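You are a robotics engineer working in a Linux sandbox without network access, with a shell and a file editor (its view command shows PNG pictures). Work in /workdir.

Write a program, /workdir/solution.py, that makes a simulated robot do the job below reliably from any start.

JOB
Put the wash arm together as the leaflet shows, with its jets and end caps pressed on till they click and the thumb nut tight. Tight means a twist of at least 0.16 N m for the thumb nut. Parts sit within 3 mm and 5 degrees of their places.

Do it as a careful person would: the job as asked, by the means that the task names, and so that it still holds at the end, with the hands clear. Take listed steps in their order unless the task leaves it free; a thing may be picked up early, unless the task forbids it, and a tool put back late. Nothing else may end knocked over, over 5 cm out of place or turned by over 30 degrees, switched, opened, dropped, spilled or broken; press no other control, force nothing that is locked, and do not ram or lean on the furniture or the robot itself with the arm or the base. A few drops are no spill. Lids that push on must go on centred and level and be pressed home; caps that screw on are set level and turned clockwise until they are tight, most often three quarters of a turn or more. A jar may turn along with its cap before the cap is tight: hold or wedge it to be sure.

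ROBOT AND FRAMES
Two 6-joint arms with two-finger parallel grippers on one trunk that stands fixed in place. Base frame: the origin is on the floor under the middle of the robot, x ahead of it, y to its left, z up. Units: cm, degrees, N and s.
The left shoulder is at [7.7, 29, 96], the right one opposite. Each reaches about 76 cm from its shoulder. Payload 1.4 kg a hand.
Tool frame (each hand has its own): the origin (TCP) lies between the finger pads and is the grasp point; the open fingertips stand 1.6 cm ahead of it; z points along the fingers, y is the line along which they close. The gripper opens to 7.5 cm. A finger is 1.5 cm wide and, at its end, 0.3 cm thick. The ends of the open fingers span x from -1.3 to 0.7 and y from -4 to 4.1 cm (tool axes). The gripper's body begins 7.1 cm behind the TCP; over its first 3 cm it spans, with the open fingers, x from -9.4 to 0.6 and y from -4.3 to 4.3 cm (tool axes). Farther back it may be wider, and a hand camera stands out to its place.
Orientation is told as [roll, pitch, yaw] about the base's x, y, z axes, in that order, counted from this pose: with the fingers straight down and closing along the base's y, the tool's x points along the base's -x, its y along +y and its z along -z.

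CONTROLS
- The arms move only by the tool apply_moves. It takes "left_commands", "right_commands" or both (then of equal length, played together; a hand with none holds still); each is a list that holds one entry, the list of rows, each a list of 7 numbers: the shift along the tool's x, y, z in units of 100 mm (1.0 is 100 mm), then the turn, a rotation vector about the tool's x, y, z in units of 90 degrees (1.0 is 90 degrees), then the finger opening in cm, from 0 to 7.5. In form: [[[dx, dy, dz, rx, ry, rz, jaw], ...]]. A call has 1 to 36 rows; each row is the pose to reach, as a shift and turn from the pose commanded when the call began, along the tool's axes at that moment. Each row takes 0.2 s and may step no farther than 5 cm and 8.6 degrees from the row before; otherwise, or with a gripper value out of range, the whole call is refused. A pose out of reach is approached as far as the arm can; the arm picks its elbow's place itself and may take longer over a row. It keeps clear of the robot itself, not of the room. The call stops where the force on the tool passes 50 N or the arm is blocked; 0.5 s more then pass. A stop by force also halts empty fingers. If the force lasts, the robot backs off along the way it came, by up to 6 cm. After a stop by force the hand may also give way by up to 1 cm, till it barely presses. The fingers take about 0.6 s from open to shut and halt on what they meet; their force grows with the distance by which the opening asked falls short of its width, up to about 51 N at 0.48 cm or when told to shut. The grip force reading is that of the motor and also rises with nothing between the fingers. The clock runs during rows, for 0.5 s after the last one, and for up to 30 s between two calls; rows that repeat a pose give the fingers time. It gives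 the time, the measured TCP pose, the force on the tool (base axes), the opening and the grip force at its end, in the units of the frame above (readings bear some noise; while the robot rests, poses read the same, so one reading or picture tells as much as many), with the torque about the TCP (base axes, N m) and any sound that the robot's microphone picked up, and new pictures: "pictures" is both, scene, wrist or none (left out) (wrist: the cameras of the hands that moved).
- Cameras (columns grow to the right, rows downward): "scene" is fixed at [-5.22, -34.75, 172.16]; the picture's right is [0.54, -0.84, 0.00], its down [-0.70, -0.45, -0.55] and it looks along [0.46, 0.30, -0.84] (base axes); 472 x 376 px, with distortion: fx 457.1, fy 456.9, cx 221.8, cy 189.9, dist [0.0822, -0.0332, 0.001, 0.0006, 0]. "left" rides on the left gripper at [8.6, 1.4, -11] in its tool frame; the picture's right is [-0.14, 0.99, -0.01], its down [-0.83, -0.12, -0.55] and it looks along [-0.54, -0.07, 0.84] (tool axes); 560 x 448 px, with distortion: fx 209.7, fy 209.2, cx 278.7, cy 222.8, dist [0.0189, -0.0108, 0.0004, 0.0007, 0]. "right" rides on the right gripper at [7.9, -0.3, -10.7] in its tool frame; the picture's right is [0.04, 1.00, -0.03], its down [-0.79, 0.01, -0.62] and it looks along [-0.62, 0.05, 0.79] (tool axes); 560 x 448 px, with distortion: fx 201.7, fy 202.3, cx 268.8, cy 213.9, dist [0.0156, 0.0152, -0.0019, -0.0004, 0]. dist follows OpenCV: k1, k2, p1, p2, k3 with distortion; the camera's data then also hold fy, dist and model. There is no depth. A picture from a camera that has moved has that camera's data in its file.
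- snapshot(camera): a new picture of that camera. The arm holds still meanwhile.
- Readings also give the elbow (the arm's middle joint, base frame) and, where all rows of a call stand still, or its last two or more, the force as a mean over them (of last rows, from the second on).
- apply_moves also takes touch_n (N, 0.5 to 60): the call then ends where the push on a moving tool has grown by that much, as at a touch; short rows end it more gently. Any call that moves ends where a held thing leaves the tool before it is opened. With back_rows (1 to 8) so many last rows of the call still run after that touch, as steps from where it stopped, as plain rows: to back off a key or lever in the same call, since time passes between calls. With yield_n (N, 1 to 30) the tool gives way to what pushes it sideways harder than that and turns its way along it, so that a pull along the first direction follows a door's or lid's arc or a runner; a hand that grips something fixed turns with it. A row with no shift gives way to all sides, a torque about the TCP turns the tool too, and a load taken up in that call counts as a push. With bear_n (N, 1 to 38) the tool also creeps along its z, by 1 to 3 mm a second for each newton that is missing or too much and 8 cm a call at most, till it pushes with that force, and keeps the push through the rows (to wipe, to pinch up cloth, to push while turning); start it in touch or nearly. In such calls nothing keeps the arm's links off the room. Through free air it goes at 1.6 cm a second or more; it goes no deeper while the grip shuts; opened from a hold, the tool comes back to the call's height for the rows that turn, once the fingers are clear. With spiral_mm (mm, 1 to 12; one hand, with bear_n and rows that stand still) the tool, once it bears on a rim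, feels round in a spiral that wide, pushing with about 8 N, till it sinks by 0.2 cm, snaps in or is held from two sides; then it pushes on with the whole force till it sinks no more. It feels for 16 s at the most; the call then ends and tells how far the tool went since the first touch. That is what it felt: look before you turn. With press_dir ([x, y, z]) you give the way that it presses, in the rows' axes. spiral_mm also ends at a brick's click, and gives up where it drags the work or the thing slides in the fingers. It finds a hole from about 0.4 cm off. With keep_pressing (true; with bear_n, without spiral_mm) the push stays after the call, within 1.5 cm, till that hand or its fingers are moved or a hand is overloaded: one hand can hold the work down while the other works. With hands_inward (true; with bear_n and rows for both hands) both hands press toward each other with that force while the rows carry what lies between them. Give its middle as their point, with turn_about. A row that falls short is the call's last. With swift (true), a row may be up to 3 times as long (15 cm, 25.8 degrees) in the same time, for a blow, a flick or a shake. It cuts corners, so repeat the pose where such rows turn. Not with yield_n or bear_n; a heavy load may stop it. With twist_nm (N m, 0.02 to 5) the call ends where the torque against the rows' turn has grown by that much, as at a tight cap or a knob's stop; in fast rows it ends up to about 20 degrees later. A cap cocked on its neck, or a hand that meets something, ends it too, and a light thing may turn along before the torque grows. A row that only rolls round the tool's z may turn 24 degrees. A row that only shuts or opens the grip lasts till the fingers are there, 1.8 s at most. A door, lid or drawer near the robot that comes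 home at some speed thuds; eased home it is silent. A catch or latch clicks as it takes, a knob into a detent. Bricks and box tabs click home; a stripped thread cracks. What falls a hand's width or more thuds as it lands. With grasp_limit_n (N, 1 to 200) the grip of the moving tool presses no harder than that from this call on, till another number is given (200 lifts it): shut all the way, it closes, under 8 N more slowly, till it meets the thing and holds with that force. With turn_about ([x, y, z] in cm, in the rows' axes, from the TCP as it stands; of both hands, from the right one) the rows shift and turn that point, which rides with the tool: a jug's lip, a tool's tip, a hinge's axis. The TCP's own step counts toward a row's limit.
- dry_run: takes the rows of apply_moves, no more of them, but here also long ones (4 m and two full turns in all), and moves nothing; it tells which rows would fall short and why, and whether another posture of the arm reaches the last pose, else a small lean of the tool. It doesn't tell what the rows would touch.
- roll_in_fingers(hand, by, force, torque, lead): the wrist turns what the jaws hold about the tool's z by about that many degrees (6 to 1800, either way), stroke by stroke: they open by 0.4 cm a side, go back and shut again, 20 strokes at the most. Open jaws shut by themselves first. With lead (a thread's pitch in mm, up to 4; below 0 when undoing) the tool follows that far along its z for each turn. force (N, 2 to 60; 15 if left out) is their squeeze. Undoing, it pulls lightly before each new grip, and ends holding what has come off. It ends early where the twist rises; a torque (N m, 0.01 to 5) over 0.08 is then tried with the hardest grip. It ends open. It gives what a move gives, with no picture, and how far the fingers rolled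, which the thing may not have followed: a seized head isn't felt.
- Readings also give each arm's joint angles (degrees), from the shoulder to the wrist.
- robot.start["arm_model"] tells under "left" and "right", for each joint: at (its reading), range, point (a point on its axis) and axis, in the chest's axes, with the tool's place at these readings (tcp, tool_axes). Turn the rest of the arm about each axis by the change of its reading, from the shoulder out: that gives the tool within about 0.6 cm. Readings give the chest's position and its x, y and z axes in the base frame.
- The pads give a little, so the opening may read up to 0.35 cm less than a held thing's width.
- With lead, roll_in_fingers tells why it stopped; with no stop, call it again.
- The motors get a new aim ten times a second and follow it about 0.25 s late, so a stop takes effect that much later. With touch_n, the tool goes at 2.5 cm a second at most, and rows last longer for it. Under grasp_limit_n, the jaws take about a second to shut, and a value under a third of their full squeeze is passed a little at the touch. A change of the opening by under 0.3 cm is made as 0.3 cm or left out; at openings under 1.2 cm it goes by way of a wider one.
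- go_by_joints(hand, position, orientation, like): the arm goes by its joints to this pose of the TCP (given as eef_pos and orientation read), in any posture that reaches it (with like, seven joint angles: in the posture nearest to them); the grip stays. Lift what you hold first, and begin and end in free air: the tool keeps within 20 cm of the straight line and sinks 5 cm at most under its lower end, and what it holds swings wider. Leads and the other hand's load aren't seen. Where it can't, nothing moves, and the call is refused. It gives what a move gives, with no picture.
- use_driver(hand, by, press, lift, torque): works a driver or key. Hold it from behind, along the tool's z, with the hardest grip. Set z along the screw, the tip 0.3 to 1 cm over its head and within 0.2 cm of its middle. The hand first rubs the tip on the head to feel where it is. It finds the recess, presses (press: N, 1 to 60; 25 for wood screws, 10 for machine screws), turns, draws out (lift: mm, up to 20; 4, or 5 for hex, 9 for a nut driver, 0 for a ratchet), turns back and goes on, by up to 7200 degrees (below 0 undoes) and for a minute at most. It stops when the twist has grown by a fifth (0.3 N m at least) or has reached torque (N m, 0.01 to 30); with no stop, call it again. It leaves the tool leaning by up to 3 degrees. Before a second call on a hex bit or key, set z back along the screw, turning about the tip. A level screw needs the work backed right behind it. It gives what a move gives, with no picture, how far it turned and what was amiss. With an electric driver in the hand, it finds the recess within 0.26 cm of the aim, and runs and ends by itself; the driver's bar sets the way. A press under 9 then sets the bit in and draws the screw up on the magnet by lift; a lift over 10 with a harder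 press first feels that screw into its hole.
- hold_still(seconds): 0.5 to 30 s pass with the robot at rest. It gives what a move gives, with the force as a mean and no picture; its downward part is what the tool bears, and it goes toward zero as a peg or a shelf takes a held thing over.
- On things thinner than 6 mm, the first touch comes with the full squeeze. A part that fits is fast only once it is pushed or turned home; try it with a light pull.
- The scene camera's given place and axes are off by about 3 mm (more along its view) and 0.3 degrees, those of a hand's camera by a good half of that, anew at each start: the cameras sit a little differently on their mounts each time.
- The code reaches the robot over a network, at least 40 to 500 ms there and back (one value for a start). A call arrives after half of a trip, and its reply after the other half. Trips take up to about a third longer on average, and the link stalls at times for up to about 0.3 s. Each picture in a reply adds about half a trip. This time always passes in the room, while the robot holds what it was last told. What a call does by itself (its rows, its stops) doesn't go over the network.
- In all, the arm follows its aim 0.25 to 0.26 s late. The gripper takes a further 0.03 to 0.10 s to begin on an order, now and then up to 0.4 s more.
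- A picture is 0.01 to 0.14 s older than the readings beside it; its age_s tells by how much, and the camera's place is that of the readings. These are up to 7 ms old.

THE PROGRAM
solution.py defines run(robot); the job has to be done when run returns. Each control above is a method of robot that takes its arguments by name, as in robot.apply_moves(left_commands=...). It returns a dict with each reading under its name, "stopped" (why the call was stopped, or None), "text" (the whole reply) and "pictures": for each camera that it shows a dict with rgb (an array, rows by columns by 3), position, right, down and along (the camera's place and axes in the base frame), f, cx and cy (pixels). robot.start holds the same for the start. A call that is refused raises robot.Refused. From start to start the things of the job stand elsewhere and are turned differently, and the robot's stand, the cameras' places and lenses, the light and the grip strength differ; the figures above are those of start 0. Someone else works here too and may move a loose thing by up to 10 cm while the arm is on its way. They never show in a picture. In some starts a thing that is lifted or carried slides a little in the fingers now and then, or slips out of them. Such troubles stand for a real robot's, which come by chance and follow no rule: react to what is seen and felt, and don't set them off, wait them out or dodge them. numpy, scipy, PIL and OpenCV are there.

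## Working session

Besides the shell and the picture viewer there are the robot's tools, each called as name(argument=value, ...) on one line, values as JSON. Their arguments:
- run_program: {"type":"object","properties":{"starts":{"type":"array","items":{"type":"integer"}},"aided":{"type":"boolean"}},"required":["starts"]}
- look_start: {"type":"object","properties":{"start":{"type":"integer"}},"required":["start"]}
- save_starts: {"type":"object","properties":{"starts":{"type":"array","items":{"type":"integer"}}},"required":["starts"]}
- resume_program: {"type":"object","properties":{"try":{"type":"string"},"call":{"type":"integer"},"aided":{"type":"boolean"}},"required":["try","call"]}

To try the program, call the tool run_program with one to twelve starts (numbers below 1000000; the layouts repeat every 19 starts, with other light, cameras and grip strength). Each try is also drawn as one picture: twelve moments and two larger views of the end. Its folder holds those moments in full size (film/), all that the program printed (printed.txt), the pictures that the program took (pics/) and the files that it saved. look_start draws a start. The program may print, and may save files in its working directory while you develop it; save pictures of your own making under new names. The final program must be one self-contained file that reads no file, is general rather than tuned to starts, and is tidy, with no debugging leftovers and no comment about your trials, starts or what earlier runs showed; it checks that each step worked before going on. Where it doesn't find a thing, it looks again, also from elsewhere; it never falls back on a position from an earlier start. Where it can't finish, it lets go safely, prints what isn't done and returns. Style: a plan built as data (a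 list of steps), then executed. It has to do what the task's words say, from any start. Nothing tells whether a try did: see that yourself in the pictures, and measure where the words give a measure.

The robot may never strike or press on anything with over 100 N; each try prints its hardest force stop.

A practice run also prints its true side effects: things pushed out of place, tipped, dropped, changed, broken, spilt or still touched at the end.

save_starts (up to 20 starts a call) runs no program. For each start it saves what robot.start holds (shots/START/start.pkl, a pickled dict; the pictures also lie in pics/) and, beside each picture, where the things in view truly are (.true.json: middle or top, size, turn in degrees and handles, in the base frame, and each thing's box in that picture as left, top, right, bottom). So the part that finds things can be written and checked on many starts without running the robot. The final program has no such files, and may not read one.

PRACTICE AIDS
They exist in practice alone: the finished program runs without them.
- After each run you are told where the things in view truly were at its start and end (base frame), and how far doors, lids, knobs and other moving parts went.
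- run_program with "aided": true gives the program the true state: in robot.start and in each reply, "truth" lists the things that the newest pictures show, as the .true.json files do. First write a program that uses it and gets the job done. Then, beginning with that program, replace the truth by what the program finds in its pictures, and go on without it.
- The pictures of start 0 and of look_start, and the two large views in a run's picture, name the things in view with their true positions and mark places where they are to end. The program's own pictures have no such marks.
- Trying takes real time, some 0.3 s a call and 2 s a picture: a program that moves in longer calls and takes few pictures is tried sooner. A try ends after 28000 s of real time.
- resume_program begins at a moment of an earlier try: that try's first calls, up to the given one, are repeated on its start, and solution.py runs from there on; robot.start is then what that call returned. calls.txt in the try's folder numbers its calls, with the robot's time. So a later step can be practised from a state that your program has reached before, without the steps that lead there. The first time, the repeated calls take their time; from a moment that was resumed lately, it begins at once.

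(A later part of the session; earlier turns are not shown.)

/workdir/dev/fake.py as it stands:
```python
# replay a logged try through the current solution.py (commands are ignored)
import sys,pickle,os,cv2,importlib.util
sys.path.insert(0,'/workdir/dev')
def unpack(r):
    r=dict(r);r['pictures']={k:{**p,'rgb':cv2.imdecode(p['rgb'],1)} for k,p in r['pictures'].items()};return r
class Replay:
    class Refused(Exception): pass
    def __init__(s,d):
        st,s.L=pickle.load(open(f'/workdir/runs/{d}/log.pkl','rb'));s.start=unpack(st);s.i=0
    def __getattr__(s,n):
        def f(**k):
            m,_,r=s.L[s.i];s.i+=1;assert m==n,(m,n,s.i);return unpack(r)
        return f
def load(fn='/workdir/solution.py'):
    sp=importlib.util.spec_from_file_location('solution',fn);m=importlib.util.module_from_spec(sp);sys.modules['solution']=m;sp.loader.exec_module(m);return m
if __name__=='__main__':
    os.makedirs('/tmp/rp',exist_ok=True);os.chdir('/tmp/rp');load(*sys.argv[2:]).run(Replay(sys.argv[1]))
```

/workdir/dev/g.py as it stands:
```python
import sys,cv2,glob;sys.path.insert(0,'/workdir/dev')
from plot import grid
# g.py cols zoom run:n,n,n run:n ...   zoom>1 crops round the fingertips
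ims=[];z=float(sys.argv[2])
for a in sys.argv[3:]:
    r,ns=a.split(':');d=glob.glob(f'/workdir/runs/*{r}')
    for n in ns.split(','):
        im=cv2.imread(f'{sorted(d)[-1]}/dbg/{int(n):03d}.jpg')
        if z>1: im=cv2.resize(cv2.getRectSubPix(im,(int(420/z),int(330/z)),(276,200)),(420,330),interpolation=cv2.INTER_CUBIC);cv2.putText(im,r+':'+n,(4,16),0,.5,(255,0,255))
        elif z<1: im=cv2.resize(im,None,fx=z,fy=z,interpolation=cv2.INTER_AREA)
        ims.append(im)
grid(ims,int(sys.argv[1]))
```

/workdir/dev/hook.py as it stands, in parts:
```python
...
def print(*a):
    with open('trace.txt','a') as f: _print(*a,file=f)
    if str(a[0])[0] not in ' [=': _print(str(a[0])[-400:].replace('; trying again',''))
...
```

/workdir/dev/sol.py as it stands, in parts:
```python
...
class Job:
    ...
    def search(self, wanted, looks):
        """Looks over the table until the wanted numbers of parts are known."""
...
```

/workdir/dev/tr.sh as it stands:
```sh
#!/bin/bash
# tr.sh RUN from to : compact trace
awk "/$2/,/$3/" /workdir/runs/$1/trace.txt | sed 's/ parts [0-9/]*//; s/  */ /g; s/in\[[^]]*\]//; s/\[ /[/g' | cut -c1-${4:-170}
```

run_program(starts=[4,5,6,7,9,10,12,13,15,16,17,18], aided=true)

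```text
start 4: the program ran to its end; ended at 1512 s after 573 calls; force stops 0; side effects: none; picture: runs/021_start4/film.png
truly, at the start (base frame, cm): wash arm middle [48.5, 20.9, 77.7], turned -99.0 degrees; bearing sleeve middle [44.4, -5.2, 74.7], turned 133.0 degrees; rinse arm middle [46.8, 54.9, 74.6], turned -80.0 degrees; thrust ring middle [46.7, 45.2, 74.2], turned 151.0 degrees; wash jet middle [38.9, -8.0, 74.5], turned 158.0 degrees; wash jet middle [36.3, -18.6, 74.5], turned -89.0 degrees; wash jet middle [42.7, -14.4, 74.5], turned -135.0 degrees; wash jet middle [49.6, -9.2, 74.5], turned -12.0 degrees; wash jet middle [46.5, -12.6, 74.5], turned -12.0 degrees; wash jet middle [48.5, -16.9, 74.5], turned -120.0 degrees; wide jet middle [37.8, -13.0, 74.5], turned 3.0 degrees; wide jet middle [52.8, -17.3, 74.5], turned 169.0 degrees; end cap middle [39.1, 44.4, 74.4], turned 32.0 degrees; end cap middle [55.8, -13.2, 74.4], turned -11.0 degrees; thumb nut middle [56.0, 51.4, 74.4], turned 27.0 degrees; jet tray middle [45.9, -12.7, 73.8], turned -102.0 degrees
truly, at the end (base frame, cm): wash arm middle [48.2, 20.9, 77.7], turned -99.0 degrees; bearing sleeve middle [48.3, 20.9, 77.0], turned 163.0 degrees; rinse arm middle [48.3, 20.9, 79.0], turned -98.0 degrees; thrust ring middle [48.2, 20.8, 80.0], turned 117.0 degrees; wash jet middle [49.0, 25.9, 76.0], turned -159.0 degrees; wash jet middle [49.9, 31.2, 76.0], turned -71.0 degrees; wash jet middle [49.4, 28.5, 76.0], turned -99.0 degrees; wash jet middle [47.4, 16.0, 76.0], turned 43.0 degrees; wash jet middle [47.0, 13.3, 76.0], turned 44.0 degrees; wash jet middle [46.5, 10.6, 76.0], turned -57.0 degrees; wide jet middle [50.3, 33.9, 76.0], turned 47.0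 degrees; wide jet middle [46.1, 7.9, 76.0], turned -163.0 degrees; end cap middle [50.8, 37.0, 75.9], turned 3.0 degrees; end cap middle [45.6, 4.8, 75.9], turned 12.0 degrees; thumb nut middle [48.2, 20.9, 81.6], turned 128.0 degrees; jet tray middle [45.9, -12.7, 73.8], turned -102.0 degrees
wash jet: the wash jet isn't where it was
END calls 573 pics 221 t 1512 real 2250 cpu 69

start 5: the program ran to its end; ended at 2109 s after 827 calls; force stops 0; side effects: none; picture: runs/021_start5/film.png
truly, at the start (base frame, cm): wash arm middle [50.3, 18.0, 77.9], turned -63.0 degrees; bearing sleeve middle [50.7, -11.4, 74.8], turned -134.0 degrees; rinse arm middle [42.0, 50.4, 74.7], turned -98.0 degrees; thrust ring middle [62.6, -15.0, 74.3], turned 18.0 degrees; wash jet middle [41.7, -11.7, 74.6], turned 106.0 degrees; wash jet middle [42.3, -25.1, 74.6], turned -122.0 degrees; wash jet middle [43.4, -15.8, 74.6], turned 71.0 degrees; wash jet middle [53.8, -12.8, 74.6], turned 112.0 degrees; wash jet middle [54.9, -18.9, 74.6], turned 115.0 degrees; wash jet middle [60.4, -21.7, 74.6], turned 10.0 degrees; wide jet middle [50.2, -15.9, 74.6], turned 161.0 degrees; wide jet middle [55.6, -23.7, 74.6], turned -23.0 degrees; end cap middle [29.9, 45.1, 74.5], turned 81.0 degrees; end cap middle [42.1, 42.8, 74.5], turned -84.0 degrees; thumb nut middle [48.8, 43.1, 74.5], turned -19.0 degrees; rinse arm tray middle [40.6, 47.1, 73.9], turned -97.0 degrees
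truly, at the end (base frame, cm): wash arm middle [53.3, 11.7, 77.9], turned -69.0 degrees; bearing sleeve middle [53.3, 11.8, 77.1], turned -83.0 degrees; rinse arm middle [53.3, 11.8, 79.2], turned -71.0 degrees; thrust ring middle [53.3, 11.8, 80.3], turned 94.0 degrees; wash jet middle [51.5, 16.5, 76.1], turned 115.0 degrees; wash jet middle [50.5, 19.1, 76.1], turned -27.0 degrees; wash jet middle [57.1, 1.7, 76.1], turned 104.0 degrees; wash jet middle [49.5, 21.7, 76.1], turned -162.0 degrees; wash jet middle [55.1, 6.9, 76.1], turned -166.0 degrees; wash jet middle [56.1, 4.3, 76.1], turned 56.0 degrees; wide jet middle [48.5, 24.3, 76.1], turned -121.0 degrees; wide jet middle [58.1, -0.9, 76.1], turned 25.0 degrees; end cap middle [59.3, -3.9, 76.0], turned 3.0 degrees; end cap middle [47.3, 27.4, 76.0], turned -89.0 degrees; thumb nut middle [53.3, 11.7, 81.9], turned -134.0 degrees; rinse arm tray middle [40.7, 47.4, 73.9], turned -97.0 degrees
wash jet: the wash jet isn't where it was
thumb nut: stopped in row 34 (left hand): the held thing left the tool; the commanded pose is now the measured one
thumb nut: the fingers slid off the end cap
thumb nut: the right hand fell short
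thumb nut: stopped in row 29 (left hand): the held thing left the tool; the commanded pose is now the measured one
thumb nut: the fingers slid off the end cap
thumb nut: the right hand fell short
thumb nut: stopped in row 24 (left hand): the held thing left the tool; the commanded pose is now the measured one
Stopped: gave up on the thumb nut. Not done: tighten thumb nut, straighten rinse arm.
END calls 827 pics 320 t 2109 real 2492 cpu 95

start 6: the program ran to its end; ended at 1534 s after 601 calls; force stops 0; side effects: none; picture: runs/021_start6/film.png
truly, at the start (base frame, cm): wash arm middle [46.3, 27.8, 78.2], turned -57.0 degrees; bearing sleeve middle [26.4, 52.3, 75.5], turned 5.0 degrees; rinse arm middle [34.5, 63.1, 75.4], turned 92.0 degrees; thrust ring middle [53.1, -4.3, 75.1], turned 77.0 degrees; wash jet middle [53.4, -9.3, 75.3], turned 53.0 degrees; wash jet middle [38.7, -13.2, 75.3], turned -151.0 degrees; wash jet middle [37.1, -8.3, 75.3], turned 97.0 degrees; wash jet middle [43.6, -5.1, 75.3], turned -20.0 degrees; wash jet middle [48.1, -3.7, 75.3], turned 124.0 degrees; wash jet middle [57.5, -10.1, 75.3], turned 5.0 degrees; wide jet middle [49.6, -0.7, 75.3], turned -146.0 degrees; wide jet middle [38.8, -3.3, 75.3], turned 59.0 degrees; end cap middle [42.5, 0.3, 75.3], turned -111.0 degrees; end cap middle [33.1, 52.3, 75.3], turned 50.0 degrees; thumb nut middle [43.1, 51.8, 75.3], turned 114.0 degrees; rinse arm tray middle [35.9, 57.1, 74.7], turned -91.0 degrees
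truly, at the end (base frame, cm): wash arm middle [46.1, 27.9, 78.2], turned -57.0 degrees; bearing sleeve middle [46.1, 27.9, 77.5], turned -62.0 degrees; rinse arm middle [46.1, 27.9, 79.4], turned 124.0 degrees; thrust ring middle [46.1, 27.9, 80.3], turned 124.0 degrees; wash jet middle [49.9, 22.0, 76.7], turned 155.0 degrees; wash jet middle [48.6, 24.1, 76.7], turned -76.0 degrees; wash jet middle [43.6, 31.7, 76.7], turned 166.0 degrees; wash jet middle [42.2, 33.8, 76.7], turned 58.0 degrees; wash jet middle [40.9, 35.9, 76.7], turned -173.0 degrees; wash jet middle [51.3, 20.0, 76.7], turned 94.0 degrees; wide jet middle [52.6, 17.9, 76.7], turned -80.0 degrees; wide jet middle [39.5, 37.9, 76.7], turned 133.0 degrees; end cap middle [38.0, 40.3, 76.6], turned -39.0 degrees; end cap middle [54.2, 15.5, 76.6], turned -7.0 degrees; thumb nut middle [46.1, 27.9, 81.8], turned 170.0 degrees; rinse arm tray middle [35.9, 57.1, 74.7], turned -91.0 degrees
thumb nut: the fingers slid off the end cap
thumb nut: the fingers slid off the end cap
END calls 601 pics 232 t 1534 real 2387 cpu 68

start 7: the program ran to its end; ended at 1306 s after 528 calls; force stops 0; side effects: none; picture: runs/021_start7/film.png
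truly, at the start (base frame, cm): wash arm middle [46.5, -2.1, 77.6], turned -107.0 degrees; bearing sleeve middle [39.5, -26.6, 74.7], turned 76.0 degrees; rinse arm middle [47.8, 33.2, 74.7], turned 89.0 degrees; thrust ring middle [39.1, 27.3, 74.3], turned -51.0 degrees; wash jet middle [35.9, -27.8, 74.6], turned 159.0 degrees; wash jet middle [35.5, -38.1, 74.6], turned -159.0 degrees; wash jet middle [40.5, -31.1, 74.6], turned -67.0 degrees; wash jet middle [45.5, -25.6, 74.6], turned 7.0 degrees; wash jet middle [45.8, -34.2, 74.6], turned 170.0 degrees; wash jet middle [47.7, -38.5, 74.6], turned -73.0 degrees; wide jet middle [36.1, -33.1, 74.6], turned -20.0 degrees; wide jet middle [51.9, -36.0, 74.6], turned -102.0 degrees; end cap middle [46.1, 23.9, 74.5], turned 14.0 degrees; end cap middle [51.0, -32.3, 74.5], turned -26.0 degrees; thumb nut middle [57.1, 25.0, 74.6], turned 0.0 degrees; jet tray middle [44.2, -31.8, 74.0], turned -91.0 degrees
truly, at the end (base frame, cm): wash arm middle [46.6, -1.8, 77.6], turned -107.0 degrees; bearing sleeve middle [46.6, -1.9, 76.9], turned 76.0 degrees; rinse arm middle [46.6, -1.8, 78.8], turned 72.0 degrees; thrust ring middle [46.6, -1.8, 79.8], turned -84.0 degrees; wash jet middle [48.0, 2.7, 76.0], turned 147.0 degrees; wash jet middle [45.2, -6.4, 76.0], turned -142.0 degrees; wash jet middle [48.8, 5.1, 76.0], turned -26.0 degrees; wash jet middle [49.6, 7.6, 76.0], turned 68.0 degrees; wash jet middle [44.5, -8.8, 76.0], turned 159.0 degrees; wash jet middle [43.7, -11.3, 76.0], turned -65.0 degrees; wide jet middle [50.3, 10.1, 76.0], turned 57.0 degrees; wide jet middle [42.9, -13.7, 76.0], turned -100.0 degrees; end cap middle [51.2, 12.9, 75.9], turned 2.0 degrees; end cap middle [42.0, -16.6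, 75.9], turned -32.0 degrees; thumb nut middle [46.6, -1.8, 81.3], turned -46.0 degrees; jet tray middle [44.2, -31.8, 74.0], turned -91.0 degrees
END calls 528 pics 212 t 1306 real 1656 cpu 65

start 9: the program ran to its end; ended at 2108 s after 819 calls; force stops 0; side effects: none; picture: runs/021_start9/film.png
truly, at the start (base frame, cm): wash arm middle [50.5, 23.5, 78.4], turned -85.0 degrees; bearing sleeve middle [38.0, 51.5, 75.5], turned -123.0 degrees; rinse arm middle [45.0, 58.1, 75.5], turned 88.0 degrees; thrust ring middle [57.0, -4.6, 75.1], turned -164.0 degrees; wash jet middle [56.8, -9.0, 75.4], turned 102.0 degrees; wash jet middle [42.4, -17.1, 75.4], turned 72.0 degrees; wash jet middle [39.7, -9.1, 75.4], turned -120.0 degrees; wash jet middle [49.4, 0.0, 75.4], turned -48.0 degrees; wash jet middle [41.9, -13.6, 75.4], turned -172.0 degrees; wash jet middle [61.8, -9.0, 75.4], turned -47.0 degrees; wide jet middle [47.3, -10.3, 75.4], turned 150.0 degrees; wide jet middle [52.0, -9.2, 75.4], turned 56.0 degrees; end cap middle [46.0, -5.7, 75.3], turned 110.0 degrees; end cap middle [48.3, 47.8, 75.3], turned 37.0 degrees; thumb nut middle [55.4, 53.7, 75.3], turned -98.0 degrees; jet tray middle [50.3, -8.1, 74.7], turned -65.0 degrees
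truly, at the end (base frame, cm): wash arm middle [51.4, 23.7, 78.4], turned -90.0 degrees; bearing sleeve middle [51.4, 23.7, 77.7], turned -179.0 degrees; rinse arm middle [51.4, 23.7, 79.6], turned 91.0 degrees; thrust ring middle [51.4, 23.7, 80.6], turned -156.0 degrees; wash jet middle [51.4, 16.3, 76.8], turned 159.0 degrees; wash jet middle [51.4, 18.9, 76.8], turned 133.0 degrees; wash jet middle [51.4, 28.4, 76.8], turned -78.0 degrees; wash jet middle [51.4, 31.0, 76.8], turned -16.0 degrees; wash jet middle [51.3, 33.6, 76.8], turned -122.0 degrees; wash jet middle [51.5, 13.7, 76.8], turned 3.0 degrees; wide jet middle [51.3, 36.2, 76.8], turned -146.0 degrees; wide jet middle [51.5, 11.2, 76.8], turned 115.0 degrees; end cap middle [51.5, 8.2, 76.7], turned 152.0 degrees; end cap middle [51.3, 39.2, 76.7], turned 6.0 degrees; thumb nut middle [51.4, 23.7, 82.1], turned 94.0 degrees; rinse arm tray middle [47.0, 55.4, 74.7], turned -77.0 degrees
rinse arm: the rinse arm doesn't stay crosswise
rinse arm: the rinse arm doesn't stay crosswise
END calls 819 pics 358 t 2108 real 2779 cpu 93

start 10: the program ran to its end; ended at 1711 s after 668 calls; force stops 0; side effects: none; picture: runs/021_start10/film.png
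truly, at the start (base frame, cm): wash arm middle [49.6, 18.3, 77.8], turned -85.0 degrees; bearing sleeve middle [45.1, 42.5, 74.9], turned 130.0 degrees; rinse arm middle [45.5, 51.5, 74.8], turned -91.0 degrees; thrust ring middle [46.0, -13.3, 74.4], turned -45.0 degrees; wash jet middle [41.7, -13.2, 74.7], turned -173.0 degrees; wash jet middle [42.3, -23.8, 74.7], turned -40.0 degrees; wash jet middle [46.6, -16.6, 74.7], turned 47.0 degrees; wash jet middle [54.4, -17.8, 74.7], turned -47.0 degrees; wash jet middle [40.7, -21.2, 74.7], turned 11.0 degrees; wash jet middle [59.2, -17.7, 74.7], turned 164.0 degrees; wide jet middle [52.1, -8.7, 74.7], turned -121.0 degrees; wide jet middle [52.8, -11.7, 74.7], turned -158.0 degrees; end cap middle [34.0, 43.6, 74.6], turned 146.0 degrees; end cap middle [56.6, -10.5, 74.6], turned 125.0 degrees; thumb nut middle [51.9, 45.1, 74.7], turned 160.0 degrees; jet tray middle [50.4, -15.3, 74.0], turned -66.0 degrees
truly, at the end (base frame, cm): wash arm middle [51.5, 18.4, 77.8], turned -92.0 degrees; bearing sleeve middle [51.5, 18.3, 77.1], turned 88.0 degrees; rinse arm middle [51.4, 18.4, 79.1], turned -92.0 degrees; thrust ring middle [51.4, 18.3, 80.2], turned -20.0 degrees; wash jet middle [51.7, 23.3, 76.2], turned -139.0 degrees; wash jet middle [51.9, 28.6, 76.2], turned 58.0 degrees; wash jet middle [51.1, 8.1, 76.2], turned 70.0 degrees; wash jet middle [51.8, 25.9, 76.2], turned 15.0 degrees; wash jet middle [51.3, 13.5, 76.2], turned 86.0 degrees; wash jet middle [51.2, 10.8, 76.2], turned -124.0 degrees; wide jet middle [52.1, 31.3, 76.2], turned -91.0 degrees; wide jet middle [50.9, 5.5, 76.2], turned -95.0 degrees; end cap middle [52.2, 34.3, 76.1], turned 102.0 degrees; end cap middle [50.8,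 2.4, 76.1], turned 117.0 degrees; thumb nut middle [51.5, 18.4, 81.7], turned 115.0 degrees; rinse arm tray middle [43.4, 47.6, 74.0], turned -86.0 degrees
END calls 668 pics 253 t 1711 real 2210 cpu 82

start 12: the program ran to its end; ended at 1094 s after 522 calls; force stops 0; side effects: none; picture: runs/021_start12/film.png
truly, at the start (base frame, cm): wash arm middle [46.9, 10.6, 79.1], turned 71.0 degrees; bearing sleeve middle [47.4, -12.4, 76.0], turned 127.0 degrees; rinse arm middle [42.2, 45.6, 75.9], turned 112.0 degrees; thrust ring middle [61.0, -16.9, 75.5], turned -87.0 degrees; wash jet middle [60.0, -23.4, 75.8], turned -87.0 degrees; wash jet middle [44.6, -23.1, 75.8], turned 128.0 degrees; wash jet middle [49.7, -18.1, 75.8], turned -18.0 degrees; wash jet middle [53.2, -16.0, 75.8], turned 24.0 degrees; wash jet middle [53.9, -21.1, 75.8], turned -31.0 degrees; wash jet middle [41.6, -22.0, 75.8], turned -52.0 degrees; wide jet middle [55.7, -25.1, 75.8], turned 57.0 degrees; wide jet middle [41.2, -13.6, 75.8], turned -121.0 degrees; end cap middle [36.1, 35.9, 75.7], turned 83.0 degrees; end cap middle [42.8, 36.8, 75.7], turned 25.0 degrees; thumb nut middle [54.3, 42.1, 75.8], turned 12.0 degrees; rinse arm tray middle [44.8, 40.7, 75.1], turned -68.0 degrees
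truly, at the end (base frame, cm): wash arm middle [46.8, 10.6, 79.1], turned 71.0 degrees; bearing sleeve middle [47.4, -12.4, 76.0], turned 127.0 degrees; rinse arm middle [42.2, 45.6, 75.9], turned 112.0 degrees; thrust ring middle [61.0, -16.9, 75.5], turned -87.0 degrees; wash jet middle [35.5, 2.9, 75.4], turned -120.0 degrees; wash jet middle [48.5, 15.4, 77.3], turned -168.0 degrees; wash jet middle [50.3, 20.6, 77.3], turned 33.0 degrees; wash jet middle [44.2, 3.2, 77.3], turned 4.0 degrees; wash jet middle [45.1, 5.8, 77.3], turned -44.0 degrees; wash jet middle [49.4, 18.0, 77.3], turned 9.0 degrees; wide jet middle [55.8, -25.1, 75.8], turned 57.0 degrees; wide jet middle [41.2, -13.6, 75.8], turned -121.0 degrees; end cap middle [36.1, 35.9, 75.7], turned 83.0 degrees; end cap middle [42.8, 36.8, 75.7], turned 25.0 degrees; thumb nut middle [54.3, 42.1, 75.8], turned 12.0 degrees; rinse arm tray middle [44.8, 40.7, 75.1], turned -68.0 degrees
wash jet: the wash jet isn't where it was
wash jet: the wash jet didn't stay on
wash jet: the wash jet doesn't find its seat
wash jet: the wash jet isn't where it was
wash jet: the wash jet doesn't find its seat
wash jet: the wash jet doesn't find its seat
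wash jet: the wash jet isn't where it was
Stopped: gave up on the wash jet. Not done: click on wash jet, click on wide jet, click on wide jet, click on end cap, click on end cap, slide on bearing sleeve, slide on rinse arm, slide on thrust ring, straighten rinse arm, start on thumb nut, tighten thumb nut, straighten rinse arm.
END calls 522 pics 235 t 1094 real 1034 cpu 81

start 13: the program ran to its end; ended at 2050 s after 872 calls; force stops 0; side effects: none; picture: runs/021_start13/film.png
truly, at the start (base frame, cm): wash arm middle [54.1, 6.2, 78.7], turned -116.0 degrees; bearing sleeve middle [46.1, 38.6, 75.9], turned 74.0 degrees; rinse arm middle [56.6, 40.6, 75.8], turned 74.0 degrees; thrust ring middle [51.9, -19.5, 75.4], turned 102.0 degrees; wash jet middle [36.0, -16.2, 75.7], turned 150.0 degrees; wash jet middle [35.5, -30.3, 75.7], turned 40.0 degrees; wash jet middle [39.2, -23.5, 75.7], turned -10.0 degrees; wash jet middle [33.9, -21.4, 75.7], turned 66.0 degrees; wash jet middle [46.5, -27.1, 75.7], turned 169.0 degrees; wash jet middle [52.4, -29.4, 75.7], turned -81.0 degrees; wide jet middle [46.6, -18.3, 75.7], turned 51.0 degrees; wide jet middle [46.9, -23.1, 75.7], turned -147.0 degrees; end cap middle [39.6, -18.5, 75.6], turned -136.0 degrees; end cap middle [52.0, 34.2, 75.6], turned -134.0 degrees; thumb nut middle [58.7, 31.8, 75.7], turned -97.0 degrees; jet tray middle [44.2, -21.9, 75.1], turned -88.0 degrees
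truly, at the end (base frame, cm): wash arm middle [54.1, 6.2, 78.7], turned -117.0 degrees; bearing sleeve middle [54.2, 6.2, 78.0], turned 35.0 degrees; rinse arm middle [54.1, 6.2, 79.9], turned 63.0 degrees; thrust ring middle [54.2, 6.2, 81.0], turned 142.0 degrees; wash jet middle [56.3, 10.4, 77.1], turned -175.0 degrees; wash jet middle [57.4, 12.7, 77.1], turned 87.0 degrees; wash jet middle [52.0, 2.0, 77.1], turned 29.0 degrees; wash jet middle [58.6, 15.0, 77.1], turned 99.0 degrees; wash jet middle [50.9, -0.3, 77.1], turned -163.0 degrees; wash jet middle [49.7, -2.6, 77.1], turned -92.0 degrees; wide jet middle [48.5, -4.9, 77.1], turned 20.0 degrees; wide jet middle [59.7, 17.3, 77.1], turned -103.0 degrees; end cap middle [47.2, -7.6, 77.0], turned -172.0 degrees; end cap middle [61.1, 20.0, 77.0], turned -163.0 degrees; thumb nut middle [54.1, 6.2, 82.4], turned -178.0 degrees; jet tray middle [44.2, -21.9, 75.1], turned -88.0 degrees
END calls 872 pics 254 t 2050 real 3267 cpu 84

start 15: the program ran to its end; ended at 1582 s after 679 calls; force stops 0; side effects: none; picture: runs/021_start15/film.png
truly, at the start (base frame, cm): wash arm middle [48.5, 0.5, 78.0], turned 48.0 degrees; bearing sleeve middle [41.0, 30.9, 74.9], turned -30.0 degrees; rinse arm middle [48.7, 37.9, 74.8], turned 77.0 degrees; thrust ring middle [51.6, 18.4, 74.1], turned -147.0 degrees; wash jet middle [44.5, -25.3, 74.8], turned -14.0 degrees; wash jet middle [45.2, -33.8, 74.8], turned -108.0 degrees; wash jet middle [46.4, -31.0, 74.8], turned 62.0 degrees; wash jet middle [55.3, -23.2, 74.8], turned 75.0 degrees; wash jet middle [55.8, -26.5, 74.8], turned -27.0 degrees; wash jet middle [64.1, -30.2, 74.8], turned -104.0 degrees; wide jet middle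 [49.5, -28.7, 74.8], turned 119.0 degrees; wide jet middle [59.6, -31.3, 74.8], turned 171.0 degrees; end cap middle [51.4, -21.0, 74.7], turned -175.0 degrees; end cap middle [63.5, -24.6, 74.7], turned -170.0 degrees; thumb nut middle [58.6, 29.9, 74.7], turned 174.0 degrees; rinse arm tray middle [48.2, 35.6, 74.1], turned -89.0 degrees
truly, at the end (base frame, cm): wash arm middle [47.8, 0.2, 78.0], turned 48.0 degrees; bearing sleeve middle [47.8, 0.3, 77.3], turned -68.0 degrees; rinse arm middle [47.7, 0.2, 79.3], turned 48.0 degrees; thrust ring middle [47.8, 0.1, 80.3], turned -167.0 degrees; wash jet middle [51.1, 3.9, 76.3], turned 21.0 degrees; wash jet middle [42.5, -5.6, 76.3], turned -130.0 degrees; wash jet middle [44.4, -3.5, 76.3], turned 7.0 degrees; wash jet middle [54.8, 8.0, 76.3], turned 113.0 degrees; wash jet middle [53.0, 5.9, 76.3], turned 13.0 degrees; wash jet middle [40.7, -7.6, 76.3], turned -44.0 degrees; wide jet middle [56.6, 10.0, 76.3], turned 171.0 degrees; wide jet middle [38.9, -9.6, 76.3], turned 143.0 degrees; end cap middle [58.7, 12.3, 76.2], turned -130.0 degrees; end cap middle [36.8, -11.9, 76.2], turned -161.0 degrees; thumb nut middle [47.8, 0.2, 81.9], turned 134.0 degrees; rinse arm tray middle [48.2, 35.6, 74.1], turned -89.0 degrees
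wash jet: the wash jet doesn't find its seat
END calls 679 pics 271 t 1582 real 1960 cpu 82

start 16: the program ran to its end; ended at 1428 s after 575 calls; force stops 0; side effects: none; picture: runs/021_start16/film.png
truly, at the start (base frame, cm): wash arm middle [45.3, 16.8, 78.3], turned -85.0 degrees; bearing sleeve middle [28.2, 43.2, 75.2], turned 71.0 degrees; rinse arm middle [35.1, 52.6, 75.1], turned 119.0 degrees; thrust ring middle [60.6, -9.9, 74.7], turned 128.0 degrees; wash jet middle [56.8, -16.4, 75.1], turned -134.0 degrees; wash jet middle [45.3, -22.2, 75.1], turned 59.0 degrees; wash jet middle [45.6, -13.8, 75.1], turned -149.0 degrees; wash jet middle [54.7, -5.7, 75.1], turned -21.0 degrees; wash jet middle [44.5, -8.0, 75.1], turned -171.0 degrees; wash jet middle [60.9, -16.0, 75.1], turned 125.0 degrees; wide jet middle [48.9, -12.5, 75.1], turned -4.0 degrees; wide jet middle [57.1, -10.6, 75.1], turned -22.0 degrees; end cap middle [50.1, -8.2, 74.9], turned 84.0 degrees; end cap middle [36.7, 43.2, 74.9], turned 19.0 degrees; thumb nut middle [46.7, 48.1, 75.0], turned 169.0 degrees; rinse arm tray middle [37.7, 48.2, 74.4], turned -78.0 degrees
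truly, at the end (base frame, cm): wash arm middle [46.0, 16.8, 78.3], turned -93.0 degrees; bearing sleeve middle [46.0, 16.8, 77.5], turned -17.0 degrees; rinse arm middle [46.0, 16.7, 79.6], turned 88.0 degrees; thrust ring middle [46.0, 16.8, 80.6], turned 179.0 degrees; wash jet middle [45.7, 11.7, 76.6], turned -64.0 degrees; wash jet middle [46.3, 24.5, 76.6], turned 139.0 degrees; wash jet middle [46.4, 27.2, 76.6], turned -94.0 degrees; wash jet middle [45.6, 9.0, 76.6], turned -41.0 degrees; wash jet middle [46.2, 21.8, 76.6], turned -131.0 degrees; wash jet middle [45.5, 6.3, 76.6], turned 115.0 degrees; wide jet middle [46.6, 30.0, 76.6], turned 56.0 degrees; wide jet middle [45.4, 3.5, 76.6], turned -41.0 degrees; end cap middle [45.2, 0.4, 76.5], turned 60.0 degrees; end cap middle [46.7, 33.1, 76.5], turned -8.0 degrees; thumb nut middle [46.0, 16.8, 82.2], turned 142.0 degrees; rinse arm tray middle [37.7, 48.2, 74.4], turned -78.0 degrees
wash jet: the wash jet isn't where it was
END calls 575 pics 237 t 1428 real 1673 cpu 76

start 17: the program ran to its end; ended at 1309 s after 515 calls; force stops 0; side effects: none; picture: runs/021_start17/film.png
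truly, at the start (base frame, cm): wash arm middle [41.2, 15.6, 78.7], turned -100.0 degrees; bearing sleeve middle [33.7, -11.3, 76.0], turned 133.0 degrees; rinse arm middle [45.1, 47.7, 75.9], turned 63.0 degrees; thrust ring middle [40.7, -19.1, 75.6], turned -137.0 degrees; wash jet middle [37.6, -16.1, 75.8], turned -47.0 degrees; wash jet middle [28.5, -9.8, 75.8], turned -43.0 degrees; wash jet middle [30.2, -14.0, 75.8], turned -65.0 degrees; wash jet middle [36.8, -20.2, 75.8], turned 114.0 degrees; wash jet middle [26.0, -13.8, 75.8], turned -122.0 degrees; wash jet middle [42.7, -23.7, 75.8], turned -145.0 degrees; wide jet middle [25.1, -21.0, 75.8], turned 143.0 degrees; wide jet middle [37.6, -9.8, 75.8], turned 96.0 degrees; end cap middle [32.4, 45.8, 75.7], turned 137.0 degrees; end cap middle [42.5, 41.4, 75.7], turned 66.0 degrees; thumb nut middle [50.0, 40.2, 75.8], turned 66.0 degrees; jet tray middle [34.4, -16.9, 75.2], turned -103.0 degrees
truly, at the end (base frame, cm): wash arm middle [40.5, 15.1, 78.7], turned -100.0 degrees; bearing sleeve middle [40.5, 15.1, 78.1], turned 164.0 degrees; rinse arm middle [40.5, 15.0, 79.9], turned 80.0 degrees; thrust ring middle [40.5, 15.1, 80.9], turned -134.0 degrees; wash jet middle [42.2, 24.5, 77.2], turned -1.0 degrees; wash jet middle [41.3, 19.6, 77.2], turned 0.0 degrees; wash jet middle [41.8, 22.0, 77.2], turned 27.0 degrees; wash jet middle [39.7, 10.6, 77.2], turned 114.0 degrees; wash jet middle [38.8, 5.7, 77.2], turned 155.0 degrees; wash jet middle [39.2, 8.1, 77.2], turned -154.0 degrees; wide jet middle [38.3, 3.2, 77.2], turned 56.0 degrees; wide jet middle [42.7, 26.9, 77.2], turned 140.0 degrees; end cap middle [37.8, 0.4, 77.1], turned 75.0 degrees; end cap middle [43.2, 29.7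, 77.1], turned 45.0 degrees; thumb nut middle [40.5, 15.1, 82.3], turned 85.0 degrees; jet tray middle [34.4, -16.9, 75.2], turned -103.0 degrees
thumb nut: the thumb nut isn't where it was
END calls 515 pics 201 t 1309 real 2125 cpu 58

start 18: the program ran to its end; ended at 1504 s after 571 calls; force stops 0; side effects: none; picture: runs/021_start18/film.png
truly, at the start (base frame, cm): wash arm middle [47.2, 3.8, 78.0], turned -75.0 degrees; bearing sleeve middle [33.7, -15.0, 75.3], turned 150.0 degrees; rinse arm middle [48.6, 46.1, 75.2], turned 81.0 degrees; thrust ring middle [47.1, 31.4, 74.9], turned -129.0 degrees; wash jet middle [28.7, -15.6, 75.1], turned 92.0 degrees; wash jet middle [28.3, -28.9, 75.1], turned -90.0 degrees; wash jet middle [40.9, -20.6, 75.1], turned 10.0 degrees; wash jet middle [42.2, -17.6, 75.1], turned -79.0 degrees; wash jet middle [28.7, -24.2, 75.1], turned 6.0 degrees; wash jet middle [35.2, -21.5, 75.1], turned -110.0 degrees; wide jet middle [38.4, -29.1, 75.1], turned -124.0 degrees; wide jet middle [44.1, -28.3, 75.1], turned 68.0 degrees; end cap middle [36.8, 37.5, 75.0], turned 123.0 degrees; end cap middle [46.6, -22.1, 75.0], turned -116.0 degrees; thumb nut middle [52.9, 32.9, 75.1], turned -7.0 degrees; jet tray middle [37.4, -23.1, 74.5], turned -98.0 degrees
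truly, at the end (base frame, cm): wash arm middle [47.1, 3.8, 78.0], turned -77.0 degrees; bearing sleeve middle [47.2, 3.8, 77.3], turned 146.0 degrees; rinse arm middle [47.1, 3.9, 79.2], turned 103.0 degrees; thrust ring middle [47.1, 3.9, 80.1], turned -125.0 degrees; wash jet middle [46.1, 8.2, 76.5], turned 156.0 degrees; wash jet middle [49.3, -5.4, 76.5], turned -140.0 degrees; wash jet middle [45.0, 13.0, 76.5], turned 90.0 degrees; wash jet middle [45.5, 10.6, 76.5], turned -69.0 degrees; wash jet middle [48.2, -0.6, 76.5], turned -34.0 degrees; wash jet middle [48.7, -3.0, 76.5], turned -160.0 degrees; wide jet middle [44.4, 15.4, 76.5], turned -26.0 degrees; wide jet middle [49.8, -7.8, 76.5], turned 76.0 degrees; end cap middle [43.8, 18.2, 76.4], turned 121.0 degrees; end cap middle [50.5, -10.5, 76.4], turned -120.0 degrees; thumb nut middle [47.1, 3.8, 81.5], turned -130.0 degrees; jet tray middle [37.4, -23.1, 74.5], turned -98.0 degrees
END calls 571 pics 220 t 1504 real 2039 cpu 68
```

```bash
cd /workdir
grep -n "^wash jet\|^\[\|=== STEP\|HEARD\|STOP" runs/021_start12/trace.txt | grep -v gauge | cut -c1-90 | sed -n '1,200p' | awk '/STEP 4/,0' | head -50; grep -m3 TILT runs/021_start12/trace.txt | cut -c1-250; grep -c TILT runs/021_*/trace.txt | tr '\n' ' '
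```

```text
101:=== STEP 4 wash jet@-7.4 call 157 t 364 scale 1.062
102:[157 364s] click_on wash jet@-7.4
103:[157 364s] pick R 14 wash jet[ 53.2 -15.8   0.4]
112:   HEARD snap call 173
113:[173 402s] leave wash jet@-7.4 R
115:=== STEP 5 wash jet@-10.0 call 177 t 410 scale 1.063
116:[177 410s] click_on wash jet@-10.0
117:[177 410s] pick R 14 wash jet[ 60.1 -23.2   0.4]
119:wash jet: the wash jet isn't where it was
120:[178 415s] recover
122:[182 424s] click_on wash jet@-10.0
124:[183 426s] pick R 18 wash jet[ 62.5 -23.    0.3]
136:[208 478s] leave wash jet@-10.0 R
138:[212 486s] press_home wash jet@-10.0 R 36
142:[227 516s] press_home wash jet@-10.0 R 46
146:[241 544s] press_home wash jet@-10.0 R 46
151:wash jet: the wash jet didn't stay on
152:[255 575s] recover
154:[259 584s] forget
155:[259 584s] survey
170:[276 638s] click_on wash jet@-10.0
171:[276 638s] pick L 14 wash jet[38.   0.7  0.4]
205:wash jet: the wash jet doesn't find its seat
206:[332 736s] recover
208:[333 739s] hand_over L 22 L 14
212:[341 758s] click_on wash jet@-10.0
213:[341 758s] pick R 14 wash jet[33.7 -1.2  0. ]
215:wash jet: the wash jet isn't where it was
216:[343 767s] recover
218:[347 775s] click_on wash jet@-10.0
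219:[347 775s] pick L 18 wash jet[33.4 -0.9  0.3]
255:wash jet: the wash jet doesn't find its seat
256:[411 879s] recover
258:[412 881s] hand_over L 22 L 14
262:[420 901s] forget
263:[420 901s] survey
275:[432 939s] click_on wash jet@-10.0
276:[432 939s] pick L 14 wash jet[33.5 -0.8  0.4]
312:wash jet: the wash jet doesn't find its seat
313:[506 1050s] recover
315:[507 1053s] hand_over L 22 L 14
319:[515 1072s] click_on wash jet@-10.0
320:[515 1072s] pick R 22 wash jet[35.5  2.9  0. ]
322:wash jet: the wash jet isn't where it was
323:[517 1081s] recover
  #98 c212 r leave.rise pad[43.    0.3   4.92] w2.29 wash 7/1 parts 5/0 TILT wash jet [38.1, 0.5, 75.4] 180
  #99 c214 r set_finger_on.hover pad[43.77  0.65  5.72] w0.00 wash 7/1 parts 5/1 TILT wash jet [38.1, 0.5, 75.4] 180
  #100 c215 r set_finger_on.hover pad[43.76  0.7   4.98] w0.00 wash 7/1 parts 5/1 TILT wash jet [38.1, 0.5, 75.4] 180
runs/021_start10/trace.txt:0 runs/021_start12/trace.txt:117 runs/021_start13/trace.txt:0 runs/021_start15/trace.txt:0 runs/021_start16/trace.txt:0 runs/021_start17/trace.txt:0 runs/021_start18/trace.txt:0 runs/021_start4/trace.txt:0 runs/021_start5/trace.txt:0 runs/021_start6/trace.txt:0 runs/021_start7/trace.txt:0 runs/021_start9/trace.txt:0 
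```

```bash
cd /workdir && dev/tr.sh 021_start12 "183 426" "press_home" | head -16; python3 - <<'E'
import pickle
st,L=pickle.load(open('/workdir/runs/021_start12/log.pkl','rb'))
for i in range(198,212):
    n,k,r=L[i];print(i+1,len(k['right_commands'][0]),r['right_eef_pos'],r['right_force'],r['right_width'],r['right_joint angles'],r.get('heard'))
E
python3 dev/g.py 3 2 021_start12:93,94,95,96,97,98
```

```text
[183 426s] pick R 18 wash jet[62.5 -23. 0.3]
 #87 c184 r pick.travel pad[62.76 -22.89 6.45] w3.11 wash 0/0 off[0.31 0.12 5.24] 1/0
 #88 c185 r pick.hover pad[62.66 -23.08 3.44] w3.11 wash 0/0 off[0.26 -0.09 2.17] 1/0
 #89 c186 r pick.hover pad[62.76 -22.9 1.86] w3.11 wash 0/0 off[0.41 0.11 0.54] 1/0
 #90 c187 r pick.hover pad[62.73 -23.02 1.56] w3.11 wash 0/0 off[0.4 -0.02 0.22] 1/0
 #91 c188 r pick.hover pad[62.36 -23.04 1.58] w3.11 wash 0/0 off[0.05 -0.03 0.23] 1/0
 #92 c190 r pick.look pad[62.44 -22.9 1.55] w1.60 wash 0/0 off[0.11 0.01 0.2 ] 1/0
 #93 c192 r carry_to.travel pad[43.74 0.5 12.83] w1.60 wash 9/0 load 1/0  rel[-10.82 -0.2 11.67] TRUE[-11.04 0.43 12.1 ] tilt 1
 #94 c194 r line_up.hover pad[43.61 0.69 4.23] w1.60 wash 7/0 load 1/0  rel[-10.71 -0.01 3.08] TRUE[-10.88 0.59 3.5 ] tilt 0
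 #95 c196 r line_up.look pad[43.68 0.76 4.24] w1.60 wash 7/0 load 1/0  rel[-10.61 -0.06 3.09] TRUE[-10.76 0.53 3.5 ] tilt 1
 #96 c203 r line_up.look pad[43.67 0.76 4.24] w1.60 wash 7/0 load 1/0  rel[-10.61 -0.05 3.09] TRUE[-10.76 0.53 3.5 ] tilt 1
 #97 c205 r touch_down.bear pad[43.43 0.56 3.45] w1.60 wash 7/0 load 1/0  rel[-10.89 0.12 2.31] TRUE[-11.04 0.74 2.8 ] tilt 1
[208 478s] leave wash jet@-10.0 R
 #98 c212 r leave.rise pad[43. 0.3 4.92] w2.29 wash 7/1 TILT wash jet [38.1, 0.5, 75.4] 180
[212 486s] press_home wash jet@-10.0 R 36
199 2 [42.62, 2.82, 80.7] [-0.6, 0.8, 0.0] 1.6 [42.9, 46.0, 0.0, 80.2, 35.3, 103.7, 46.1] None
200 2 [42.65, 2.79, 80.72] [0.2, 0.9, -0.3] 1.6 [42.8, 46.0, 0.0, 80.2, 35.3, 103.7, 46.1] None
201 2 [42.62, 2.82, 80.72] [-0.2, 0.4, -0.4] 1.6 [42.9, 46.0, 0.0, 80.1, 35.3, 103.7, 46.1] None
202 2 [42.61, 2.83, 80.7] [0.3, -0.3, 0.3] 1.6 [42.9, 46.0, 0.0, 80.2, 35.3, 103.7, 46.1] NoneTraceback (most recent call last):
  File "<stdin>", line 4, in <module>
KeyError: 'right_commands'
```

View /workdir/v/a.png

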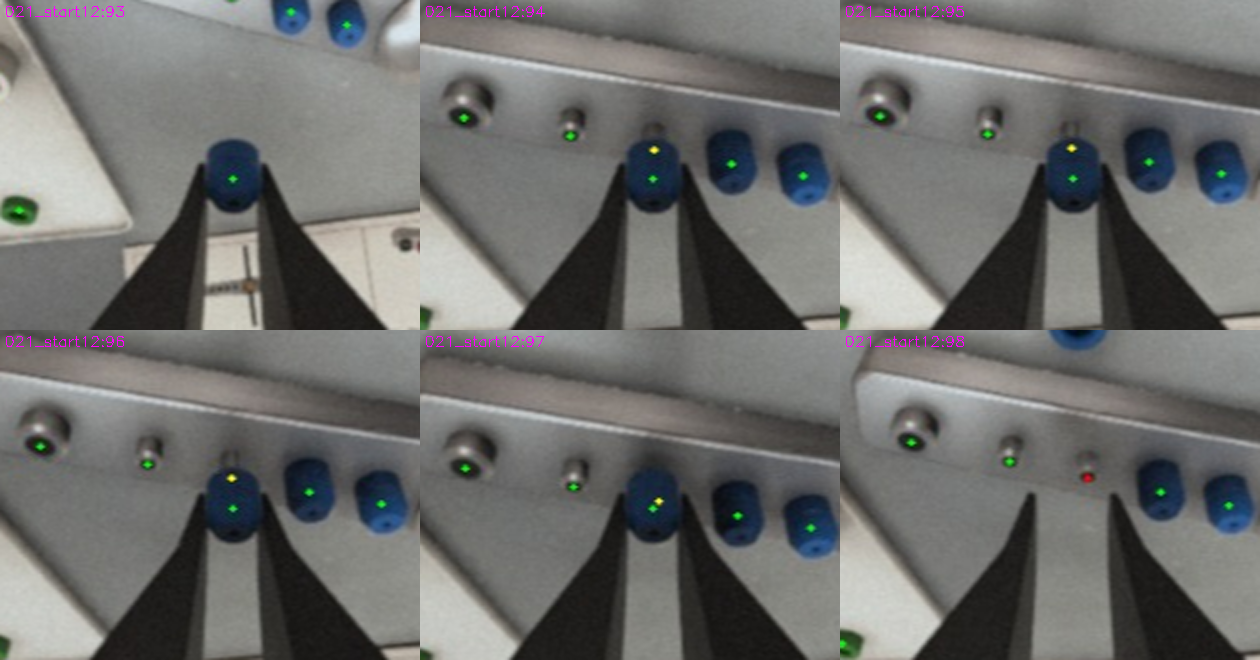

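```bash
cd /workdir && cat > dev/s1.py <<'E'
import re,glob,sys,numpy as np
E=[]
for f in sorted(glob.glob(f'/workdir/runs/{sys.argv[1]}_*/trace.txt')):
    o=[];pk=None;last=''
    for l in open(f):
        if '] pick ' in l: pk=l.strip()
        if 'pick.look' in l: last=re.search(r'(wash \S+ )?parts \S+',l)[0]
        m=re.search(r'rel\[(.*?)\] TRUE\[(.*?)\]',l)
        if m and pk and 'line_up' in l:
            e=np.array(m[2].split(),float)-np.array(m[1].split(),float);o.append(e[2]);E.append(e[2])
            if abs(e[2])>.22: print('  ',f.split('/')[-2],pk,last,e.round(2))
            pk=None
    print(f.split('/')[-2],' '.join('%.0f'%(x*100) for x in o))
print(np.mean(E),np.std(E))
E
python3 dev/s1.py 021; cat dev/rp.py
```

```text
021_start10 4 3 2 2 4 6 -2 3 10 13 1 19 5 14
   021_start12 [183 426s] pick R 18 wash jet[ 62.5 -23.    0.3] wash 0/0 parts 3/0 [-0.17  0.6   0.42]
   021_start12 [276 638s] pick L 14 wash jet[38.   0.7  0.4] wash 2/0 parts 1/1 [-0.02  0.06 -0.31]
   021_start12 [347 775s] pick L 18 wash jet[33.4 -0.9  0.3] wash 4/0 parts 0/1 [ 0.01 -0.06 -0.3 ]
   021_start12 [432 939s] pick L 14 wash jet[33.5 -0.8  0.4] wash 4/0 parts 0/1 [-0.02  0.03 -0.33]
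021_start12 9 -2 5 3 12 42 -31 -30 -33
021_start13 1 1 15 1 -8 3 -4 2 -4 5 7 15 -3 0
021_start15 -2 -2 6 1 -4 1 0 7 -3 1 -7 9 20 -2 1
021_start16 1 -6 -5 -2 -13 1 -4 -6 -4 -2 7 15 -5 -8
021_start17 0 2 0 1 -2 4 7 4 9 12 14 14 6 9
021_start18 10 2 5 12 12 11 9 9 8 9 9 16 8 10
021_start4 1 7 6 0 0 -5 -1 5 15 11 3 22 3 1
021_start5 -1 -5 2 -5 -8 -7 0 -3 -16 2 0 8 -7 -4
021_start6 -3 -3 5 4 4 0 -1 -3 14 14 9 19 11 6
021_start7 -6 -10 -11 -3 -8 -3 -7 -1 -2 1 -3 14 3 -12
021_start9 7 -7 -12 -5 -8 -6 -3 -8 2 4 -2 17 -8 2
0.019512195121951202 0.09121674053438884
# perception-only replay of logged runs: rp.py [-v] RUN...
from fake import *
from sol import *
np.set_printoptions(suppress=True,linewidth=200,precision=2)
def replay(d,verbose,stop=None):
    R=Replay(d);J=Job(R);W=J.world;n=0;os.makedirs('/workdir/runs/999_rp/dbg',exist_ok=True);errs=[];tot=np.zeros(4,int)
    def look(A,r):
        nonlocal n;n+=1;pic=r['pictures'][A.side]
        if n==stop: raise StopIteration(J,A,r)
        v=W.look(A,pic);im=pic['rgb'][...,::-1].copy()
        for t in W.things:
            for m in t.marks:
                c=(0,255,0) if m in t.seen else (0,0,255) if m in t.missed else (0,255,255)
                cv2.circle(im,tuple(np.int32(np.clip(v.project(W.centre(t,m)),-99,999)*8)),10,c,-1,cv2.LINE_AA,3)
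        cv2.imwrite(f'/workdir/runs/999_rp/dbg/{n:03d}.jpg',im);w=J.wash_arm;o=[t for t in W.things if t is not w]
        s=f'#{n} {A.side[0]} {A.pad().round(1)} parts {sum(len(t.seen) for t in o)}/{sum(len(t.missed) for t in o)} of {len(o)}';tw=[t for t in r.get('truth',[]) if t['name']=='wash arm']
        if w:
            s+=f' wash {len(w.seen)}/{len(w.missed)}';tot[:]+=[len(w.seen),len(w.missed),sum(len(t.seen) for t in o),sum(len(t.missed) for t in o)]
            if tw: e=W.point(w)[:2]-tw[0]['centre'][:2];errs.append(length(e));s+=f" err{e} z{W.state['table'][0]-tw[0]['foot_top_z'][0]:.2f} s{W.scale/tw[0]['size'][0]*35:.3f}"
        if verbose: print(s+' SURPRISE'*W.surprised)
        W.surprised=False
    n=2
    for name,k,r in R.L:
        r=unpack(r);A=J.left if 'left_commands' in k or 'left' in (k.get('hand'),k.get('camera')) else J.right
        if name!='snapshot': A.note({**r,'stopped':None,'text':''})
        if name=='apply_moves': A.jaw=k[A.side+'_commands'][0][-1][6]
        if A.load and (A.jaw>0 or A.width<.5):
            p=A.load;W.detach(p);w=J.wash_arm
            if W.gap(w,W.point(p))<0:
                m=min(w.marks,key=lambda m:length(W.point(w,m[1])-W.point(p)))
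                if length((W.point(w,m[1])-W.point(p))[:2])<.5: w.marks=[x for x in w.marks if x!=m]+[(p.name,m[1],DECK)]
                W.remove(p);J.shake_up(A)
            else: W.state.loosen(p,[.1,.1,.3,0]);p.level=None
        if name=='snapshot' and A.jaw==0 and A.width>1 and not A.load:
            p=min((t for t in W.things if t is not J.wash_arm),key=lambda t:length(W.point(t)-A.pad()));W.state.loosen(p,[.15,.15,0,.02]);look(A,r)
            if p in W.things: W.attach(p,A)
        elif r['pictures']:
            if A.load and A.reply[A.side+'_force'][2]>3: J.shake_up(A)
            look(A,r)
    print(d,'pics',n,'wash err med %.2f max %.2f'%(np.median(errs or [0]),max(errs or [0])),tot,'things',len(W.things),flush=True)
if __name__=='__main__':
    for d in sys.argv[1:]:
        if d!='-v': replay(d,'-v' in sys.argv)
```

```bash
cd /workdir && dev/tr.sh 021_start12 "STEP 5" "183 426"; python3 - <<'E'
import pickle
st,L=pickle.load(open('/workdir/runs/021_start12/log.pkl','rb'))
for i in (177,181,182,183,187,189):
    n,k,r=L[i];print(i+1,r['right_eef_pos'],r['right_force'],[(t['name'],t['centre'],t['tilt']) for t in r.get('truth',[]) if t['centre'][0]>54 or 'tray' in t['name']])
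E
python3 dev/g.py 3 .75 021_start12:84,85,86,87,88,92
```

```text
=== STEP 5 wash jet@-10.0 call 177 t 410 scale 1.063
[177 410s] click_on wash jet@-10.0
[177 410s] pick R 14 wash jet[60.1 -23.2 0.4]
 #84 c178 r pick.travel pad[60.28 -23.14 6.49] w3.09 wash 0/0 off[0.16 0.09 5.12] 0/1
wash jet: the wash jet isn't where it was
[178 415s] recover
 #85 c182 r recover.rise pad[60.38 -23.18 10.84] w4.07 wash 0/0
[182 424s] click_on wash jet@-10.0
 #86 c183 r look_at.travel pad[53.5 -24.12 16.24] w0.00 wash 0/0
[183 426s] pick R 18 wash jet[62.5 -23. 0.3]
178 [60.23, -22.78, 82.84] [-3.9, -0.2, 0.7] [('thrust ring', [61.0, -16.9, 75.5], 0), ('wash jet', [60.0, -23.4, 75.8], 0), ('wide jet', [55.7, -25.1, 75.8], 0), ('jet tray', [51.5, -19.5, 75.1], 0), ('rinse arm tray', [44.8, 40.7, 75.1], 0)]
182 [60.44, -22.72, 87.21] [-1.9, -0.8, 0.0] [('thrust ring', [61.0, -16.9, 75.5], 0), ('wash jet', [60.0, -23.4, 75.8], 0), ('wide jet', [55.7, -25.1, 75.8], 0), ('jet tray', [51.5, -19.5, 75.1], 0), ('rinse arm tray', [44.8, 40.7, 75.1], 0)]
183 [53.66, -23.67, 92.66] [2.7, -0.3, 0.1] [('thrust ring', [61.0, -16.9, 75.5], 0), ('wash jet', [60.0, -23.4, 75.8], 0), ('wide jet', [55.7, -25.1, 75.8], 0), ('jet tray', [51.5, -19.5, 75.1], 0), ('rinse arm tray', [44.8, 40.7, 75.1], 0)]
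184 [62.65, -22.5, 83.07] [-3.8, -0.8, 0.1] [('thrust ring', [61.0, -16.9, 75.5], 0), ('wash jet', [60.0, -23.4, 75.8], 0), ('wide jet', [55.7, -25.1, 75.8], 0), ('jet tray', [51.5, -19.5, 75.1], 0), ('rinse arm tray', [44.8, 40.7, 75.1], 0)]
188 [62.04, -22.6, 78.16] [-1.5, -0.8, 0.0] [('thrust ring', [61.0, -16.9, 75.5], 0), ('wash jet', [60.0, -23.4, 75.8], 0), ('wide jet', [55.7, -25.1, 75.8], 0), ('jet tray', [51.5, -19.5, 75.1], 0), ('rinse arm tray', [44.8, 40.7, 75.1], 0)]Traceback (most recent call last):
  File "<stdin>", line 4, in <module>
KeyError: 'right_eef_pos'
```

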